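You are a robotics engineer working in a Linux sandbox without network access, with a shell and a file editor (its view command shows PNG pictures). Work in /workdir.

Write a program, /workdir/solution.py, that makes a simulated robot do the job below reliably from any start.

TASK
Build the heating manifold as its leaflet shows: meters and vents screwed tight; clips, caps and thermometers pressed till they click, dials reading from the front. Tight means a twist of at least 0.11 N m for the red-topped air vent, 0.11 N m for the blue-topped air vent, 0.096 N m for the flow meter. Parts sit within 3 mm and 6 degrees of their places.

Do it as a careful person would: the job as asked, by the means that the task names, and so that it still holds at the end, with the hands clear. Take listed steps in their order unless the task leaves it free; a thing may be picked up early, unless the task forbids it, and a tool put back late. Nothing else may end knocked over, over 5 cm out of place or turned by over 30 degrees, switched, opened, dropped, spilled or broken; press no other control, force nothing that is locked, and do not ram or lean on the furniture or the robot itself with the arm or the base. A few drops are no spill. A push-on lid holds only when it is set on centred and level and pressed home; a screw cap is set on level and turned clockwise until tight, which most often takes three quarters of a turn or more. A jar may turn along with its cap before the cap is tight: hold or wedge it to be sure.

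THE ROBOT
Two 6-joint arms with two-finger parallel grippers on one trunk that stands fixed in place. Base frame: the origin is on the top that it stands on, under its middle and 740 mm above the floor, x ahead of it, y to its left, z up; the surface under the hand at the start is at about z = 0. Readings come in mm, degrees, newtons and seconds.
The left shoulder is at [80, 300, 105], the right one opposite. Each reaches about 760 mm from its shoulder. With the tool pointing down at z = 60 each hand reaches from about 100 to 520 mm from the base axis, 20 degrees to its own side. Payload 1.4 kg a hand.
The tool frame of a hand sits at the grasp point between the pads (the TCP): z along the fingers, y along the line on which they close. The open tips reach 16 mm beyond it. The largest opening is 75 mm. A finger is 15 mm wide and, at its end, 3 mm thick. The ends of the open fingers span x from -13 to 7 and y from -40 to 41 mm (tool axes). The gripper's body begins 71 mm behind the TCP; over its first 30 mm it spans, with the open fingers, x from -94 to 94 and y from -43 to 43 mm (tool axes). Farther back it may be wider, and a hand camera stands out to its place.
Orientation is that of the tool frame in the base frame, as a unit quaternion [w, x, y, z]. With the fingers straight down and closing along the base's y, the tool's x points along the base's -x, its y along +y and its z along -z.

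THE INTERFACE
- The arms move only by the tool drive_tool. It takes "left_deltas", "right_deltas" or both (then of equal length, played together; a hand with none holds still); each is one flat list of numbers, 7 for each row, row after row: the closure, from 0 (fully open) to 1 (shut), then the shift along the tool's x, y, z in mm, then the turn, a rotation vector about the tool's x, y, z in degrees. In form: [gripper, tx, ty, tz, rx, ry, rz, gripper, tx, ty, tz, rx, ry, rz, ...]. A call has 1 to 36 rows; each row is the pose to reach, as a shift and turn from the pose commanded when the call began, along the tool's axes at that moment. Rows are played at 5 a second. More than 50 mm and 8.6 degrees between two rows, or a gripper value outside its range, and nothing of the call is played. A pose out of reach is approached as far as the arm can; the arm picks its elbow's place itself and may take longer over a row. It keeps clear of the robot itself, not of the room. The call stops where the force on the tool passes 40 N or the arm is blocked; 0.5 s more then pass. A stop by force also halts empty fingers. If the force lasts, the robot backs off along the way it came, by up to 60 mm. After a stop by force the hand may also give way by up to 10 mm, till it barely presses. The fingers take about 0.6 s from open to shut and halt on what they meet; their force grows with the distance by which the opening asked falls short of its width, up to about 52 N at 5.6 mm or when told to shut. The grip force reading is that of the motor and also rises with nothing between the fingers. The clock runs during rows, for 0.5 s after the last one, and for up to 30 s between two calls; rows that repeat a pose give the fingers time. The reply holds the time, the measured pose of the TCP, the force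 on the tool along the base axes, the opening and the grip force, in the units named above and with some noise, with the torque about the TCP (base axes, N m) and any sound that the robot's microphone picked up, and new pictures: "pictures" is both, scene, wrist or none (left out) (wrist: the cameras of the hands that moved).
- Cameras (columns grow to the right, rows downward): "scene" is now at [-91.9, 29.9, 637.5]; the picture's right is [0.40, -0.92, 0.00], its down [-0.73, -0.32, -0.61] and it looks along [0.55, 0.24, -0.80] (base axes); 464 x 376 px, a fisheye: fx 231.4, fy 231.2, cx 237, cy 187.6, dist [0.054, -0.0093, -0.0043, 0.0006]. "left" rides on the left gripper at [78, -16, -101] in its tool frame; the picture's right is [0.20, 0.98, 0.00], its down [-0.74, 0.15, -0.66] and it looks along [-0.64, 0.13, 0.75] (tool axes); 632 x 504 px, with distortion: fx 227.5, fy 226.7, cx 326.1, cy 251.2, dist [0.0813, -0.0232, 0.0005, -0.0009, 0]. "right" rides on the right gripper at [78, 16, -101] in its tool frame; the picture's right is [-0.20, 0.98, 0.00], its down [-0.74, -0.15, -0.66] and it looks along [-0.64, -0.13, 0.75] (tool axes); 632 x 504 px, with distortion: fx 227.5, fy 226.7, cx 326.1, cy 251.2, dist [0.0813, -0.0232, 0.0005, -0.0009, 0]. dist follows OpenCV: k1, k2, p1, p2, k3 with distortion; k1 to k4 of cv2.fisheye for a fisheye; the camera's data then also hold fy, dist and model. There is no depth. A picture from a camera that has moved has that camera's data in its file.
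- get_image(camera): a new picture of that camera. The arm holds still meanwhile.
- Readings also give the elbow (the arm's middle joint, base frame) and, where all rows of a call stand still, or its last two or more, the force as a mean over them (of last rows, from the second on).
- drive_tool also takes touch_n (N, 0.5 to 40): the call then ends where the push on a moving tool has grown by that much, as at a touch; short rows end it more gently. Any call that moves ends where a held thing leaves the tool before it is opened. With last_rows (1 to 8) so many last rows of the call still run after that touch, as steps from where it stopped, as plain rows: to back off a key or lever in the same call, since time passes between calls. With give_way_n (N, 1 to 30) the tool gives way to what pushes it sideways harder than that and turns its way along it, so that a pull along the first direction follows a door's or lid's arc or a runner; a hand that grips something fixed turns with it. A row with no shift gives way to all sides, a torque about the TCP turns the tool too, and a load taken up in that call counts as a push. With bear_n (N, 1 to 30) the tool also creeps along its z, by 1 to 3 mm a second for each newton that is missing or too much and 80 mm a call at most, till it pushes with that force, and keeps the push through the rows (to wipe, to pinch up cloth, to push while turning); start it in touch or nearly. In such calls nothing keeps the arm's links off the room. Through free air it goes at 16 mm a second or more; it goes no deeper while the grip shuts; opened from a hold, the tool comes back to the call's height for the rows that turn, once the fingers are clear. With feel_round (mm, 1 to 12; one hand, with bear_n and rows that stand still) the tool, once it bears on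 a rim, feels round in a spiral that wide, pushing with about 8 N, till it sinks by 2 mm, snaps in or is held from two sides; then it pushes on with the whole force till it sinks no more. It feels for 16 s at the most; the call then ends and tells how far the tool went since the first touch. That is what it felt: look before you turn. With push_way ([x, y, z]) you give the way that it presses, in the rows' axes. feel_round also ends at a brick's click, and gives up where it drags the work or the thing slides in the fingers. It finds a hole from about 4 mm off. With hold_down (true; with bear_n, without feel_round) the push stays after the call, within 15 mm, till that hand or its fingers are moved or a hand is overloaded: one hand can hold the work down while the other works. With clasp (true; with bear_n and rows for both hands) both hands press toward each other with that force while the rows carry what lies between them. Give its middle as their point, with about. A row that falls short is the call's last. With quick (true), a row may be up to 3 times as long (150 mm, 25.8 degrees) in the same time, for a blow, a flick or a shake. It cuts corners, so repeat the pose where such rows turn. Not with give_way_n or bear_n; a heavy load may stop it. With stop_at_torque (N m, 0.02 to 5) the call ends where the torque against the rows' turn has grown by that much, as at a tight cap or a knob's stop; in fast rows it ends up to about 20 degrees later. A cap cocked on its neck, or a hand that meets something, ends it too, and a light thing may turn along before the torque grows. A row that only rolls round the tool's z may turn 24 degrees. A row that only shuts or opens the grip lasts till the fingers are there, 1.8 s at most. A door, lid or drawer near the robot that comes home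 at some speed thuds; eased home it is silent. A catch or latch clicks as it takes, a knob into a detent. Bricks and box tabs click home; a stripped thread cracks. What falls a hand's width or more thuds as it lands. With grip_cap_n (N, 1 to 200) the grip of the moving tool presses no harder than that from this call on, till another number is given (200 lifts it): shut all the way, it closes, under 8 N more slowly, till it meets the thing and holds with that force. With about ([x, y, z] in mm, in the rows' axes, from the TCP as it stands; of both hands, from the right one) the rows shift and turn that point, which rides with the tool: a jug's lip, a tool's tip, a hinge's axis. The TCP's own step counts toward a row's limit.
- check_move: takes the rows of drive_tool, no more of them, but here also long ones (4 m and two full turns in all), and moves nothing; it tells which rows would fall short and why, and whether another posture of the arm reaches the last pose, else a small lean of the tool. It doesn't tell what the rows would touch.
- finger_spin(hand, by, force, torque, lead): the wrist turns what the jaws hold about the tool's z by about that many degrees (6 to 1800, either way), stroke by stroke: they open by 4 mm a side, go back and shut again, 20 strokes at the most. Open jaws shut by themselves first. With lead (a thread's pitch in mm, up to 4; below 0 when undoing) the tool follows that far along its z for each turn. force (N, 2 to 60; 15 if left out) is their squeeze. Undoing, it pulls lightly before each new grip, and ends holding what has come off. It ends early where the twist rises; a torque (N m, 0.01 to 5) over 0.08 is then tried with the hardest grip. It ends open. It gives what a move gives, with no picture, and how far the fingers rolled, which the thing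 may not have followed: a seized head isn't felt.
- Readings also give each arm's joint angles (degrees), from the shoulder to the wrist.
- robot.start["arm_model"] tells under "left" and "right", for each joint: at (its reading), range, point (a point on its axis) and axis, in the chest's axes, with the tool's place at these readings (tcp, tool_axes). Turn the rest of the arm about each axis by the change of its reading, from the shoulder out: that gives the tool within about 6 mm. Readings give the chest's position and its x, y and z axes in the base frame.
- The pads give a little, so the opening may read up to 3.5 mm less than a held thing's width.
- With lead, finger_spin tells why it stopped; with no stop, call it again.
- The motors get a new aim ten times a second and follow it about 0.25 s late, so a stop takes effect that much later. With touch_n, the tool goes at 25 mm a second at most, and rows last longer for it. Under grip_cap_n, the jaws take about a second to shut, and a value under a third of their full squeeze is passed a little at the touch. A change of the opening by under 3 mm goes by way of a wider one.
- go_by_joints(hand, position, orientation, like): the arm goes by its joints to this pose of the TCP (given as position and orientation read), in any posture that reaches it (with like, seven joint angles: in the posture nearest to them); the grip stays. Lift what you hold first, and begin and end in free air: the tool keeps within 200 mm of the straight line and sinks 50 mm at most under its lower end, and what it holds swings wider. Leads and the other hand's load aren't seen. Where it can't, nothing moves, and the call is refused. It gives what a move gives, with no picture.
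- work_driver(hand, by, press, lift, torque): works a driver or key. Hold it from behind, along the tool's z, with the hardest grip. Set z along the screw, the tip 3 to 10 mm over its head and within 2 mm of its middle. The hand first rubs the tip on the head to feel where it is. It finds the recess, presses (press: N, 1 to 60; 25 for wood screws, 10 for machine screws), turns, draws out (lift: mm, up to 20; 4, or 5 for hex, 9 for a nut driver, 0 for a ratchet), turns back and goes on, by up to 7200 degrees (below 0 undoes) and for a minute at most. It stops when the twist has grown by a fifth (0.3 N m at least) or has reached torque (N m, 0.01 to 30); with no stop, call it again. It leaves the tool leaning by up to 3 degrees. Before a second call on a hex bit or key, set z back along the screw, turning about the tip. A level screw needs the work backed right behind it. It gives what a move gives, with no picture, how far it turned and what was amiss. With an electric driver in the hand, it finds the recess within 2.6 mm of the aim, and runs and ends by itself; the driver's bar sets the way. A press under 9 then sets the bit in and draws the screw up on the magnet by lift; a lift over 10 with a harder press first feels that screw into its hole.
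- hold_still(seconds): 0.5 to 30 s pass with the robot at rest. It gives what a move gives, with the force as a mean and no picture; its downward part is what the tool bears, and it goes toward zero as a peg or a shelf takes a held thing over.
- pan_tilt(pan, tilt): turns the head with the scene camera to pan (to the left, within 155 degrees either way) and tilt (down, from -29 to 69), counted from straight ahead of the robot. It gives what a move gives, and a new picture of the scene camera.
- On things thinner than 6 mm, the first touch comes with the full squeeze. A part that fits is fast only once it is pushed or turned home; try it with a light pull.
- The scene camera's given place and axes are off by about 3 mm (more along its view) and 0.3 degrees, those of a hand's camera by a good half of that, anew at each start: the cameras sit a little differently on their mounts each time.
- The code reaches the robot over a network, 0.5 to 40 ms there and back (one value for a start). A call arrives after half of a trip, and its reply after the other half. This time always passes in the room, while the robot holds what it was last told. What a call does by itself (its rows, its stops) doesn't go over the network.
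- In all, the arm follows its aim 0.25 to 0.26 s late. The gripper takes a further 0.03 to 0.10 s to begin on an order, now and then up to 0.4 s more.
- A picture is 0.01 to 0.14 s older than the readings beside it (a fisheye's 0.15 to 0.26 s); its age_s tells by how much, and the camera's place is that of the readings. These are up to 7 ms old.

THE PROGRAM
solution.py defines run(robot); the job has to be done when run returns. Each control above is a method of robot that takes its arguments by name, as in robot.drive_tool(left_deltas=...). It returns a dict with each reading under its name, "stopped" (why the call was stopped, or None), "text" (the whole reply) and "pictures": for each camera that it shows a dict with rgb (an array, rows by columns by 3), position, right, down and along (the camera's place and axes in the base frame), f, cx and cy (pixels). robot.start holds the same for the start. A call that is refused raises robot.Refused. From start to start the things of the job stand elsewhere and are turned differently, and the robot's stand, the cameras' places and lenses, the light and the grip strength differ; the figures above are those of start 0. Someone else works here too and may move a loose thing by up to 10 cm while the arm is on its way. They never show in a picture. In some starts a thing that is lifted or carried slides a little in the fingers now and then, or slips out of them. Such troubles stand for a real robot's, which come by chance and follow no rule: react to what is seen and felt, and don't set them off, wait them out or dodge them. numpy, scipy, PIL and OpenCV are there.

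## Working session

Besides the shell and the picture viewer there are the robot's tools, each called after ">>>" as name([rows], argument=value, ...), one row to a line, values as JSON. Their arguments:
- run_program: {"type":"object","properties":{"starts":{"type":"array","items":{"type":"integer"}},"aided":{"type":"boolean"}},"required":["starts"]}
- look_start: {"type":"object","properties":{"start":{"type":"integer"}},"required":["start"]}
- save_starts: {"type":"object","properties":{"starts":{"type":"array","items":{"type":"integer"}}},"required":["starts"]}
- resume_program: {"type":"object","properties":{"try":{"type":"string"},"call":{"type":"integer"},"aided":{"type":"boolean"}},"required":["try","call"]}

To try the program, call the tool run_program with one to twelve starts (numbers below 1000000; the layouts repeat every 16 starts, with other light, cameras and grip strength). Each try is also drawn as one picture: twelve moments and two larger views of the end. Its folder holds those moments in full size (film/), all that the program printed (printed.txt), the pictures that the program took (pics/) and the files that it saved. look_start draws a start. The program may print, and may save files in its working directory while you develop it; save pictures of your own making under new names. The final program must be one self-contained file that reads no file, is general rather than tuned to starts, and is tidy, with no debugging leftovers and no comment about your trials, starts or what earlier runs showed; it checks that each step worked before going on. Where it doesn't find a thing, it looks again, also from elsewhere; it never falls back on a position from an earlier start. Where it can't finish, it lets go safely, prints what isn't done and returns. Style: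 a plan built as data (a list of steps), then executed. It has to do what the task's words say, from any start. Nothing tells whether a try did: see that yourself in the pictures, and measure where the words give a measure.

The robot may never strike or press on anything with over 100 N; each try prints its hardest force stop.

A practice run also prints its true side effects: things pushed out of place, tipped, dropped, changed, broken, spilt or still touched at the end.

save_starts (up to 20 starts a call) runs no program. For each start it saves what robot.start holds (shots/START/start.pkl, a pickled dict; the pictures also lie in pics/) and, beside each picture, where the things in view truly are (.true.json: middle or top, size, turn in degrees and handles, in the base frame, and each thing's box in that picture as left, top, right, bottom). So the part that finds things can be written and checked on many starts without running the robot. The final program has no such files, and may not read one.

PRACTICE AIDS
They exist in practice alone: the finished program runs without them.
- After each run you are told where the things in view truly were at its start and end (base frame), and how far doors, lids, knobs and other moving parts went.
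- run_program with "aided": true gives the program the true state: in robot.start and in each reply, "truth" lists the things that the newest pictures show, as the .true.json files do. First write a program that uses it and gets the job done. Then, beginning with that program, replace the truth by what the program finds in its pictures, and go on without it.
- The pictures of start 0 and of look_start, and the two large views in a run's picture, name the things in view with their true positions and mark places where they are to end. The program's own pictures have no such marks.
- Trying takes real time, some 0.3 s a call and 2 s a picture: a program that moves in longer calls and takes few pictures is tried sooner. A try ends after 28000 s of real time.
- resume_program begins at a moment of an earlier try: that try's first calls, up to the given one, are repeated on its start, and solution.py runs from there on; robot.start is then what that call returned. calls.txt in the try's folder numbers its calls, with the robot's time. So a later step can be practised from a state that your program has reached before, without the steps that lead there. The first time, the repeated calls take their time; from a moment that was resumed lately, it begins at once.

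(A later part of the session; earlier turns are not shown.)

```bash
cd /workdir && ls && wc -l src/*.py && cat dev/mk.sh && df -h /workdir | tail -1 && free -m
```

```text
__pycache__
dev
pics
runs
shots
solution.py
src
start0
tmp
   128 src/10_geometry.py
   147 src/20_shapes.py
    93 src/30_models.py
    86 src/35_kinds.py
   140 src/40_fit.py
   149 src/45_view.py
   189 src/50_kinematics.py
   164 src/60_arm.py
   168 src/65_world.py
   260 src/70_finding.py
   218 src/75_planning.py
   177 src/80_looking.py
   176 src/85_handling.py
   302 src/90_plan.py
  2397 total
#!/bin/bash
cd /workdir; cat src/*.py "$@" > solution.py; python -c "import ast;ast.parse(open('solution.py').read())"
/dev/vda        252G  9.0G   73G  12% /
               total        used        free      shared  buff/cache   available
Mem:            3984         356        3211          13         656        3628
Swap:              0           0           0
```

```bash
cd /workdir && cat src/90_plan.py
```

```text
# ---------------------------------------------------------------------------
# The leaflet as a list of steps, and how a step is carried out
# ---------------------------------------------------------------------------

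SET, CLICK, SCREW = "set in", "pressed till it clicks", "screwed tight"


@dataclass(eq=False)
class Step:
    """A part goes to a place (x, y, z, yaw) on the plate or on a bar. It begins to enter at the height entry
    over that place, and stands at the height proud till it is fastened."""

    kind: Kind
    base: Kind
    place: tuple
    entry: float
    proud: float
    fastening: str

    @property
    def height(self):
        """How high it stands over its place when the hand first lets go of it."""
        return self.proud if self.fastening == SCREW else 0

    def __str__(self):
        return f"{self.kind.name} on the {self.base.name if self.base else 'plate'}, {self.fastening}"


PLAN = [
    Step(RED_BAR, None, (48, 0, 12, -90), 11, 0, SET),
    Step(BLUE_BAR, None, (-48, 0, 12, -90), 11, 0, SET),
    *(Step(CLIP, None, (x, y, 20, 90), 43, 3, CLICK) for x in (48, -48) for y in (85, -85)),
    *(Step(METER, RED_BAR, (x, 0, 53, 0), 8, 5, SCREW) for x in (0, -50, 50)),
    *(Step(INSERT, BLUE_BAR, (x, 0, 53, 0), 13, 0, SET) for x in (0, -50, 50)),
    *(Step(CAP, BLUE_BAR, (x, 0, 57, 0), 27, 3, CLICK) for x in (0, -50, 50)),
    Step(RED_VENT, RED_BAR, (121, 0, 53, 0), 8, 5, SCREW),
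    Step(BLUE_VENT, BLUE_BAR, (121, 0, 53, 0), 8, 5, SCREW),
    Step(RED_DIAL, RED_BAR, (-121, 0, 53, 0), 21, 6, CLICK),
    Step(BLUE_DIAL, BLUE_BAR, (-121, 0, 53, 0), 21, 6, CLICK),
]
ATTEMPTS = 10
PITCH, SLIPPING_TWIST, TIGHT_TWIST = 1.5, 750, 0.15


def offset_from(seat, part):
    return twist_to(aligned(part.pose, seat, part.kind), part.pose)


def sits_right(offset):
    return norm(offset[:2]) < 3.5 and abs(offset[2]) < 4 and norm(offset[3:]) < 5


class Fitter(Handler):
    """Carries out the steps."""

    def __init__(self, robot):
        super().__init__(robot)
        self.placed, self.penalties, self.chosen = {}, {}, None

    def seat(self, step):
        bars = {part.kind: part for part in self.placed.values()}
        return (bars[step.base] if step.base else self.world.plate).pose @ level_pose(*step.place)

    def carry_out(self, step):
        self.penalties = {}
        for attempt in range(ATTEMPTS):
            self.chosen = None
            try:
                if attempt:
                    self.recover(step)
                if step not in self.placed:
                    self.record(step, self.in_place(step) or self.install(step))
                if step.fastening == SCREW:
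                    self.tighten(step)
                return
            except Trouble as trouble:
                print(f"{step}: {trouble}")
                trace("TROUBLE", trouble)
                for choice, penalty in ((self.chosen.arm, 1), (self.chosen.grip, 3)) if self.chosen else ():
                    self.penalties[choice] = self.penalties.get(choice, 0) + penalty
        raise Trouble("it did not work in several attempts")

    def recover(self, step):
        """Clears the hands and finds what has gone missing. A part that was lost over its seat may sit there."""
        world, busy = self.world, [arm for arm in self.arms if not arm.parked]
        for arm in busy:
            self.clear(arm)
        if busy and step.kind in world.missing() and norm((world.last_seen - self.seat(step)[:3, 3])[:2]) < 60:
            part = Thing(step.kind.shape, self.seat(step), step.kind)
            if self.inspect(busy[0], part, step, step.proud)[0] > part.kind.plain:
                world.parts.append(part)
        if world.missing():
            self.hunt([self.overview(), *(self.view(self.look(arm)) for arm in busy)])

    def next_transfer(self, step):
        """The cheapest transfer of a fitting part toward the seat, or else of a part that is in its way."""
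        world, seat = self.world, self.seat(step)
        loose = [part for part in world.parts if not part.fitted]
        parts = [part for part in loose if part.kind is step.kind]
        parts = [part for part in parts if norm(part.pose[:3, 3] - seat[:3, 3]) < 30] or parts

        def way(part, *without):
            return choose_transfer(self.arms, world.room([part, *without]), part, seat, step.entry + 10, self.penalties)

        transfers = [transfer for transfer in map(way, parts) if transfer]
        if transfers:
            return min(transfers, key=lambda transfer: transfer.cost)
        for part, other in itertools.product(parts, loose):
            near = min(norm(other.middle - part.middle) - part.kind.radius, norm(other.middle - seat[:3, 3]))
            if other is not part and near < 170 and way(part, other):
                transfer = choose_clearing(self.arms, world.room([other]), other, [part.middle, seat[:3, 3]])
                if transfer:
                    return transfer
        for part in parts:
            world.lose(part, in_vain=True)
        raise Trouble(f"no {step.kind.name} is within reach" if parts else f"no {step.kind.name} is to be found")

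    def install(self, step):
        """Fetches a part, by way of stopovers if need be, sets it in and looks whether it has stayed there."""
        for _ in range(6):
            transfer = self.chosen = self.next_transfer(step)
            arm = transfer.arm
            trace("==", transfer.part.kind.name, transfer.part.middle, arm.side, transfer.grip.tilt, transfer.cost, transfer.final or transfer.goal[:3, 3])
            self.pick(transfer)
            if transfer.final:
                break
            self.set_down(arm, transfer.goal)
        else:
            raise Trouble("the part does not get nearer to its seat")
        self.loosen_marks()
        self.bring(arm, lambda: self.seat(step), step.entry)
        self.insert(arm, step)
        part = self.release(arm)
        support, error = self.inspect(arm, part, step, step.height)
        if support < 0.8 * part.kind.plain:
            self.world.lose(part)
            raise Trouble(f"the {part.kind.name} has not stayed in its place")
        if step.fastening != CLICK and not sits_right(error):
            raise Trouble(f"the {part.kind.name} does not sit right")
        return part

    def in_place(self, step):
        """A part that has come to sit in its place, though that did not go as planned."""
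        seat = raised(self.seat(step), step.height)
        return next((part for part in self.world.parts if part.kind is step.kind and step.fastening != CLICK
                     and sits_right(offset_from(seat, part))), None)

    def record(self, step, part):
        """Notes that a part is in its place. A bar is a landmark from now on."""
        part.fitted, self.placed[step] = True, part
        if part.kind in BARS:
            self.world.mark(part, [1, 1, 0.5])
        else:
            part.pose = aligned(part.pose, raised(self.seat(step), step.height), part.kind)

    def loosen_marks(self):
        """Work on the bars shifts them a little."""
        for part in self.placed.values():
            if part.kind in BARS:
                self.world.mark(part, [0.7, 0.7, 0.3])

    def insert(self, arm, step):
        """Sinks the held part into its place and presses it home, measuring anew where it catches."""
        for _ in range(3):
            seat, arm.heard = self.seat(step), ""
            if self.sink(arm, step, seat) and self.press(arm, step, seat):
                return
            self.check_hold(arm)
            arm.ease()
            arm.follow(arm.line(raised(arm.pose, step.entry + 10 - height_over(arm, seat)), 6))
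            self.gauge(arm)
            arm.come_down(raised(holding_pose(arm, self.seat(step)), step.entry + 2.5), 6, 0.7)
        raise Trouble("the part does not go in")

    def sink(self, arm, step, seat):
        """Lowers the part in stages too short to push hard, and stirs it where it catches. Tells whether it is in."""
        tool, stalls, height = holding_pose(arm, seat), 0, height_over(arm, seat)
        inside = step.proud + 4 if step.fastening == CLICK else (step.proud + step.entry) / 2
        while height > inside and "snap" not in arm.heard:
            if stalls > 2:
                return False
            stage = raised(tool, max(height - (3.5 if stalls else 8) - 4 * step.kind.load, step.proud - 3))
            circle = [moved(stage, rot(EZ * angle) @ EX * (1.5 + 1.5 * stalls)) for angle in range(0, 450, 45)]
            arm.follow(arm.line(stage, 2.5) + [arm.model.angles_for(frame) for frame in [*circle, stage] * (stalls > 0)])
            stalls = stalls + 1 if height - height_over(arm, seat) < (1.2 if stalls else 3) else 0
            height = height_over(arm, seat)
            trace("sink", stalls, twist_to(tool, arm.pose))
            self.check_hold(arm)
        return True

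    def press(self, arm, step, seat):
        """Presses the part down, and harder till it clicks if it has to. Tells whether it is home."""
        clicks = step.fastening == CLICK
        home = arm.model.angles_for(raised(holding_pose(arm, seat), 0 if clicks else step.proud))
        for force in (10, 15, 20, 26) if clicks else (5 + 8 * step.kind.load,):
            aim = home + arm.pushing(home, seat[:3, 3], -EZ * force)
            arm.send([(arm.aim + aim) / 2, aim, aim])
            trace("press", force, twist_to(holding_pose(arm, seat), arm.pose), arm.heard.strip())
            if not clicks or "snap" in arm.heard:
                return True
        return False

    def inspect(self, arm, part, step, height):
        """Looks at a part that should stand at this height over its seat: how plain it is, and how far off."""
        spread = PLANAR * [2, 2, 0.8] if part.kind in BARS else np.diag([1.5, 1.5, 2.5, 1, 1, 0 if part.spun else 1])
        findings = []
        for picture in self.sides(arm, apply(self.seat(step), part.kind.middle)):
            seat = raised(self.seat(step), height)
            part.pose = aligned(part.pose, seat, part.kind)
            support = self.world.measure(picture, part, spread, arm.bodies())
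            offset = offset_from(seat, part)
            findings.append((support > part.kind.plain and sits_right(offset), support, offset, part.pose))
            snap("confirm", picture, [part], self.world.things + arm.bodies())
            trace("confirm", support, offset, true_error(self, part, seat))
            if findings[-1][0]:
                break
        _, support, offset, part.pose = max(findings, key=lambda finding: finding[:2])
        return support, offset

    def tighten(self, step):
        """Turns a part clockwise, stroke by stroke, till it is tight, with a grip that slips before the thread suffers."""
        part = self.placed[step]
        stroke = self.chosen = choose_stroke(self.arms, self.world.room([part]), part, self.penalties)
        if not stroke:
            raise Trouble("there is no room to turn the part")
        arm, grip, seat = stroke.arm, stroke.grip, self.seat(step)
        trace("turning", arm.side, grip.tilt, stroke.span, stroke.cost)
        arm.opening = grip.width + PLAY
        hover = withdrawn(arm, stroke.start, LIFT)
        self.travel(arm, hover, hover)
        self.look(arm)
        relative, seat = pose(-part.pose[:3, 3]) @ stroke.start, self.seat(step)
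        height = part.pose[2, 3] - seat[2, 3]

        def swung(angle, lower=0.0):
            return pose(seat[:3, 3] + EZ * (height - lower), rot(-EZ * angle)) @ relative

        def arc(start, end, stride, lower=0.0):
            angles = np.linspace(start, end, int(abs(end - start) / stride) + 2)[1:]
            return [arm.model.angles_for(swung(angle, lower)) for angle in angles]

        arm.come_down(swung(0), LIFT, 1.5)
        turned, stopped, testing, idle, squeeze = 0, False, False, [0.1], SLIPPING_TWIST / grip.width
        while turned < 1800:
            arm.open_to(0, grip_cap_n=squeeze)
            if abs(arm.width - grip.width) > 4:
                break
            testing = not testing and (stopped or height <= 0)
            if testing:
                arm.follow(arc(0, 15, 3), 1)
            else:
                stopped = not arm.follow(arc(0, stroke.span, 7.6, 1.5), 0, stop_at_torque=0.2)
            twist, angle = arm.reply[arm.side + "_torque"][2], -twist_to(swung(0), arm.pose)[5]
            trace(" turn", turned, angle, stopped, twist * 100, twist_to(swung(angle), arm.pose)[:3], arm.width, true_error(self, part, seat))
            arm.open_to(grip.width + PLAY)
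            turned, height = turned + max(angle, 10), max(height - PITCH * angle / 360, 0)
            part.pose = raised(part.pose, seat[2, 3] + height - part.pose[2, 3])
            if testing and twist > np.median(idle) + TIGHT_TWIST:
                arm.follow(arc(angle, angle, 8))
                arm.withdraw(LIFT)
                support, error = self.inspect(arm, part, step, 0)
                if support > part.kind.plain and error[2] > 3.5:
                    raise Trouble("the part binds before it is home")
                part.pose = aligned(part.pose, self.seat(step), part.kind)
                return
            squeeze *= 1.15 if testing else 1
            if height > 1 and not (stopped or testing):
                idle.append(twist)
            arm.follow(arc(angle, 0, 8.2), 0)
        arm.open_to(grip.width + PLAY)
        raise Trouble("the part does not get tight")

    def finish(self):
        """Lets go of whatever is held and takes the hands away."""
        for arm in self.arms:
            try:
                if arm.held and arm.width > EMPTY:
                    arm.withdraw(45)
                    self.put_aside(arm)
                elif arm.pose[2, 3] < 140:
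                    arm.withdraw(30)
                self.park(arm)
            except Trouble as trouble:
                print(f"{arm.side} arm: {trouble}")


def run(robot):
    fitter, left = Fitter(robot), list(PLAN)
    try:
        fitter.survey()
        while left:
            fitter.carry_out(left[0])
            left.pop(0)
    except (Trouble, robot.Refused) as trouble:
        print(f"Stopping: {trouble}")
    fitter.finish()
    for step in left:
        print(f"Not done: {step}")
    if not left:
        print("The manifold is built.")
```

```bash
cd /workdir && cat src/80_looking.py
```

```text
# ---------------------------------------------------------------------------
# Going about and looking
# ---------------------------------------------------------------------------


class Trouble(Exception):
    """Something did not go as planned."""


def reaching(arm, place, tilt, roll, lean=0):
    """A tool pose at a place: tilted away from the arm's base, leaning sideways and rolled about itself."""
    turn = rot(EZ * heading(np.array(place) - arm.kin.base)) @ rot(-EY * tilt) @ rot(EX * lean)
    return pose(place, turn @ rot(EZ * roll) @ DOWN)


class Lookout:
    """The poses from which a hand's camera can survey the table, and what it sees from them."""

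    def __init__(self, arm):
        self.arm, self.lens = arm, Picture(arm.robot.start["pictures"][arm.side])
        self.lens.pose = arm.camera_pose()
        self.blind = cv2.dilate(np.uint8(View(self.lens, arm.bodies()).masked), np.ones((31, 31))) > 0
        self.lens.pose = np.eye(4)
        random = np.random.default_rng(0)
        draws = random.uniform((-100, 170, 140, -5, -100, -30), (100, 600, 220, 35, 100, 30), (3000, 6))
        self.frames = np.array([reaching(arm, arm.kin.base + rot(EZ * bearing) @ (reach, 0, z), *turns)
                                for bearing, reach, z, *turns in draws])
        self.frames = self.frames[(arm.model.reach(self.frames)[1] > 10) & (self.frames[:, 1, 3] * arm.sign > -150)]

    def clarity(self, frames, points):
        """How well each point shows from each tool pose, from 0 to 1."""
        cameras = frames @ self.arm.model.camera
        rays = points - cameras[:, None, :3, 3]
        pixels = self.lens.project(rays @ cameras[:, :3, :3])
        u, v = np.clip(pixels, 0, self.lens.size - 1).astype(int).transpose(2, 0, 1)
        shown = self.lens.inside(pixels, 25) & ~self.blind[v, u]
        return shown * np.clip((500 - norm(rays)) / 200, 0, 1) * np.clip((-unit(rays)[..., 2] - 0.45) / 0.35, 0, 1)

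    def best(self, room, values):
        """The highest of these values that a free pose has, and that pose."""
        order = np.argsort(-values)[:150]
        free = (hand_margins(self.arm, room, self.frames[order], FULL_OPENING) >= 18).all(-1)
        best = order[free.argmax()]
        return values[best] * free.any(), self.frames[best]

    def overlooking(self, room, points, worth):
        """The pose that shows most of what is worth seeing."""
        return self.best(room, self.clarity(self.frames, points) @ worth)

    def beside(self, room, point, eyes):
        """The pose that shows a point from nearest by, and from another side than these eyes did."""
        rays = (self.frames @ self.arm.model.camera)[:, :3, 3] - point
        new = (unit(rays) @ unit(np.array(eyes) - point).T).max(1) < 0.92
        return self.best(room, self.clarity(self.frames, point[None])[:, 0] * new / norm(rays))


class Scout:
    """Two arms that take turns, and the cameras."""

    def __init__(self, robot):
        self.robot, self.world = robot, World()
        self.arms = [Arm(robot, side, self.world.estimate) for side in ("left", "right")]
        self.head, self.lookouts = Head(self.world.estimate), {arm: Lookout(arm) for arm in self.arms}

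    def in_view_of(self, arm):
        if arm.held:
            arm.held.pose = arm.pose @ arm.in_hand
        return arm.bodies() + [arm.held] * bool(arm.held)

    def view(self, picture):
        return View(picture, [body for arm in self.arms for body in arm.links() + self.in_view_of(arm)])

    def look(self, arm):
        """A picture from a hand, located by the landmarks in it."""
        arm.model.unsettle()
        picture = arm.picture()
        self.world.locate(picture, arm, self.in_view_of(arm))
        return picture

    def overview(self):
        view = self.view(self.head.take(self.robot.pan_tilt(pan=0, tilt=55)))
        if self.world.plate:
            self.world.locate(view.picture, self.head, view.robot)
        return view

    def travel(self, arm, goal, then=None):
        """Takes the hand through free air to a pose, and then straight on to another."""
        for other in self.arms:
            if other is not arm and goal is not arm.parking:
                self.park(other)
        arm.model.unsettle()
        path = arm.paced(free_way(arm, self.world.room(), arm.model.angles_for(goal)))
        if not (arm.follow(path) if then is None else arm.arrive(path + arm.line(then, 15, goal))):
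            raise Trouble("the arm was stopped on its way")

    def park(self, arm):
        if not arm.parked:
            self.travel(arm, arm.parking)

    def sides(self, arm, point):
        """Pictures of a point: from where the hand is, and then from other sides, in case it glares."""
        eyes = []
        for _ in range(3):
            if eyes:
                value, frame = self.lookouts[arm].beside(self.world.room(), point, eyes)
                if not value:
                    return
                arm.opening = FULL_OPENING
                self.travel(arm, frame)
            picture = self.look(arm)
            eyes.append(picture.pose[:3, 3])
            yield picture

    def survey(self):
        """Finds the kit, learns where the arms truly are by looking at it, and finds the parts."""
        world = self.world
        views = [self.view(self.head.take(self.robot.start))]
        for arm in self.arms:
            self.park(arm)
        overview = self.overview()
        find_kit(world, [*views, overview])
        if not world.locate(overview.picture, self.head, overview.robot):
            raise Trouble("the plate and the trays are not to be seen")
        world.mark(world.plate, [0.01] * 3)
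        map_clutter(world, [*views, overview])
        views = []
        for arm in self.arms[::-1]:
            for place, tilt, roll in CHECK_VIEWS:
                place = apply(world.plate.pose, np.array(place) * [1, arm.sign, 1])
                frames = np.array([reaching(arm, place, more, roll * arm.sign) for more in range(tilt, 70, 2)])
                able = (arm.model.reach(frames)[1] > 5) & (hand_margins(arm, world.room(), frames, FULL_OPENING) > 12).all(-1)
                if able.any():
                    self.travel(arm, frames[able.argmax()])
                    views.append(self.view(self.look(arm)))
            views.append(self.overview())
        overview.picture.pose = self.head.camera_pose()
        self.hunt([overview, *views])

    def hunt(self, views):
        """Looks from one place after another till no part is missing. The first view is an overview."""
        world, search = self.world, Search(self.world)
        world.searching, unseen, arm = True, np.ones(CELLS)[::5, ::5], None
        points = np.dstack([GRID[::5, ::5], unseen * 20])
        try:
            for count in range(HUNT_VIEWS + 1):
                map_clutter(world, views)
                search.demand = max(1 - 0.03 * count, 0.7)
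                search.add(views)
                if not world.missing() or count == HUNT_VIEWS:
                    break
                interest = search.interest(search.views[0])
                if world.last_seen is not None:
                    away = norm(GRID - world.last_seen[:2])
                    interest = interest * (1 + 5 * (away < 130)) + 10 * (away < 40)
                worth = (interest[::5, ::5] * unseen).ravel()
                chosen = np.argsort(-worth)[:500]
                offers = [(*lookout.overlooking(world.room(), points.reshape(-1, 3)[chosen], worth[chosen]), lookout)
                          for lookout in self.lookouts.values()]
                _, frame, lookout = max(offers, key=lambda offer: offer[0] * (1.5 if offer[2].arm is arm else 1))
                arm = lookout.arm
                arm.opening = FULL_OPENING
                trace("hunt", [kind.name for kind in world.missing()], arm.side, frame[:3, 3], len(search.doubtful))
                self.travel(arm, frame)
                views = [self.view(self.look(arm))]
                unseen *= 1 - 0.9 * lookout.clarity(frame[None], points.reshape(-1, 3)).reshape(unseen.shape)
            map_clutter(world, [])
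            keep_views(search)
        finally:
            world.searching = False


# Views of the kit that show an arm's errors: a place over the plate on the arm's side, a least tilt and a roll.
CHECK_VIEWS = [((-90, 380, 170), 0, 0), ((20, 330, 165), 15, -50), ((-30, 250, 140), 5, 60), ((0, 100, 140), 10, -80),
               ((20, 0, 130), 15, 80)]
HUNT_VIEWS = 14
```

```bash
cd /workdir && cat src/85_handling.py
```

```text
# ---------------------------------------------------------------------------
# Picking up, carrying and setting down
# ---------------------------------------------------------------------------

EMPTY = 5.0


def aligned(frame, goal, kind):
    """Of the poses in which a part is at the goal, the one nearest to its present pose."""
    if kind.round:
        return pose(goal[:3, 3], swing(frame[:3, 2], goal[:3, 2]) @ frame[:3, :3])
    return min(goal @ kind.turns, key=lambda option: norm(twist_to(frame, option)[3:]))


def holding_pose(arm, goal):
    """The tool's pose at which the held part is at the goal."""
    return aligned(arm.pose @ arm.in_hand, goal, arm.held.kind) @ inv(arm.in_hand)


def height_over(arm, goal):
    """How far the held part is above the goal."""
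    return (arm.pose @ arm.in_hand)[2, 3] - goal[2, 3]


def true_grip(arm):
    """The grip in which an arm holds its part by now."""
    grip = copy.copy(arm.grip)
    grip.frame = inv(arm.in_hand)
    return grip


class Handler(Scout):
    """Moves loose parts."""

    def spot(self, arm, part, spread, least):
        """Measures the place of a part that is about to be gripped."""
        before, picture = part.pose, self.look(arm)
        support = self.world.sight(picture, part, spread, arm.bodies())
        snap("spot", picture, [part], self.world.things + arm.bodies())
        trace("spot", support, twist_to(before, part.pose))
        if support < least:
            part.pose = before
            self.world.lose(part, in_vain=True)
            raise Trouble(f"the {part.kind.name} is not where it was seen")

    def pick(self, transfer):
        """Grips a part and lifts it clear."""
        arm, grip, part = transfer.arm, transfer.grip, transfer.part
        relative = inv(part.pose) @ transfer.start
        arm.opening = grip.width + PLAY
        hover = withdrawn(arm, transfer.start, LIFT)
        self.travel(arm, hover, hover)
        self.spot(arm, part, 3, 0.33 if part.kind in BARS or self.world.missed(part) else 0.47)
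        if norm(twist_to(transfer.start, part.pose @ relative) * [1, 1, 1, 0.6, 0.6, 0.6]) > 8:
            raise Trouble(f"the {part.kind.name} has shifted")
        arm.come_down(part.pose @ relative, LIFT, 2)
        self.spot(arm, part, 1.5, 0.22)
        if norm(twist_to(arm.pose, part.pose @ relative)[:3] * [1, 1, 0.5]) > 2.8:
            arm.come_down(part.pose @ relative, 6, 2)
        arm.open_to(0, grip_cap_n=200)
        trace("shut", arm.width, twist_to(arm.pose, part.pose @ relative))
        if abs(arm.width - grip.width) > 4:
            arm.open_to(max(grip.width, arm.width) + PLAY)
            self.world.lose(part, in_vain=True)
            raise Trouble(f"the fingers did not close on the {part.kind.name}")
        arm.held, arm.grip, part.held, arm.model.load = part, grip, True, part.kind.load
        arm.in_hand = self.squeezed(inv(arm.pose) @ part.pose, relative, transfer)
        arm.withdraw(LIFT + 20 * part.kind.load)
        self.check_hold(arm)

    @staticmethod
    def squeezed(in_hand, relative, transfer):
        """A part's pose in the hand once the closing pads have centred and squared it."""
        kind = transfer.part.kind
        across = unit(in_hand[1, :3] * [1, 1, 0]) if kind.round or kind in DIALS else relative[:3, 1]
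        point = apply(in_hand @ relative, EZ * transfer.grip.depth)
        return pose(point * [1, 0, 1], swing(in_hand[:3, :3] @ across, EY)) @ pose(-point) @ in_hand

    def let_go(self, arm):
        """Takes the part out of the arm's care, and returns it."""
        part = arm.held
        part.pose = arm.pose @ arm.in_hand
        arm.held, part.held, arm.model.load = None, False, 0
        return part

    def check_hold(self, arm):
        if arm.width < EMPTY:
            part = self.let_go(arm)
            self.world.lose(part)
            raise Trouble(f"the {part.kind.name} slipped out of the fingers")

    def gauge(self, arm):
        """Measures how the part sits in the hand. Tells whether it has slid."""
        self.check_hold(arm)
        part, picture, before, fits = arm.held, self.look(arm), arm.in_hand, []
        tool = arm.pose
        for slide in (2, 5, 10):
            part.pose = tool @ before
            shifts = np.vstack([tool[:3, :3] * [slide, 0.3, slide], np.zeros((3, 3))])
            turning = screws(apply(tool, EZ * 8), tool[:3, :3].T, part.pose[:3, 3]) * [0.3, 2 * slide, 0.4]
            support = self.world.measure(picture, part, np.c_[shifts, turning], arm.bodies())
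            fits.append((support - slide / 150, part.pose))
            if support > part.kind.plain:
                break
        support, part.pose = max(fits, key=lambda one: one[0])
        snap("gauge", picture, [part], self.world.things + arm.bodies())
        trace("gauge", np.array([one[0] * 10 for one in fits]), twist_to(before, inv(tool) @ part.pose))
        if support < 0.25:
            raise Trouble(f"the {part.kind.name} is not to be made out in the hand")
        arm.in_hand = inv(tool) @ part.pose
        if part.kind in VENTS:
            self.check_colour(part, View(picture, arm.bodies()))
        return norm(twist_to(before, arm.in_hand)) > 5

    def check_colour(self, vent, view):
        """A lying vent may have hidden its top, so the two may have been taken for each other."""
        trace("colour", vent.kind.name, redness(vent, [view]))
        if redness(vent, [view]) * (1 if vent.kind is RED_VENT else -1) < -40:
            for other in self.world.parts[:]:
                if other.kind in VENTS and other is not vent and not other.fitted:
                    self.world.lose(other)
            raise Trouble("the vent in the hand has the other colour")

    def bring(self, arm, goal, entry):
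        """Brings the held part to just above where it enters its place; goal() tells that place."""
        kind, grip = arm.held.kind, arm.grip
        for _ in range(3):
            (cost,), (tool,) = grip_costs(arm, self.world.room(), kind, goal(), entry + 10, [grip])
            if not np.isfinite(cost):
                raise Trouble(f"the {kind.name} cannot be set in as it is held")
            self.travel(arm, withdrawn(arm, tool, entry + 10), raised(tool, entry + 10))
            if not self.gauge(arm):
                break
            grip = true_grip(arm)
            arm.withdraw(8)
        arm.come_down(raised(holding_pose(arm, goal()), entry + 2.5), 6, 0.7)
        self.check_hold(arm)

    def release(self, arm, rise=LIFT):
        """Opens the fingers and takes the hand away. Returns the part."""
        arm.ease()
        part = self.let_go(arm)
        arm.open_to(max(arm.grip.width, arm.width) + PLAY)
        arm.withdraw(rise)
        return part

    def set_down(self, arm, goal):
        """Sets the held part down at a stopover."""
        self.bring(arm, lambda: goal, 2)
        arm.follow(arm.line(raised(holding_pose(arm, goal), -2.5 - 4 * arm.held.kind.load), 2))
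        trace("down", height_over(arm, goal))
        part = self.release(arm)
        part.pose = aligned(part.pose, goal, part.kind)

    def put_aside(self, arm):
        """Sets the held part down wherever there is room, by feel, and forgets where it is."""
        room, part, grip = self.world.room(), arm.held, true_grip(arm)
        part.pose = arm.pose @ arm.in_hand
        offers = [grip_costs(arm, room, part.kind, stop, LIFT, [grip]) for stop in stopovers(room, part)]
        if not offers:
            raise Trouble(f"there is no room to put the {part.kind.name} down")
        _, (tool,) = min(offers, key=lambda offer: offer[0][0])
        self.travel(arm, withdrawn(arm, tool, 30))
        arm.follow(arm.line(raised(tool, 12), 10) + arm.line(raised(tool, -4), 3, raised(tool, 12)))
        self.world.lose(self.release(arm))

    def clear(self, arm):
        """Gets a hand clear of the work, and empty."""
        if arm.held and arm.width < EMPTY:
            self.world.lose(self.let_go(arm))
        if arm.pose[2, 3] < 170:
            arm.withdraw(min(170 - arm.pose[2, 3], 45))
        if arm.held:
            self.put_aside(arm)
```

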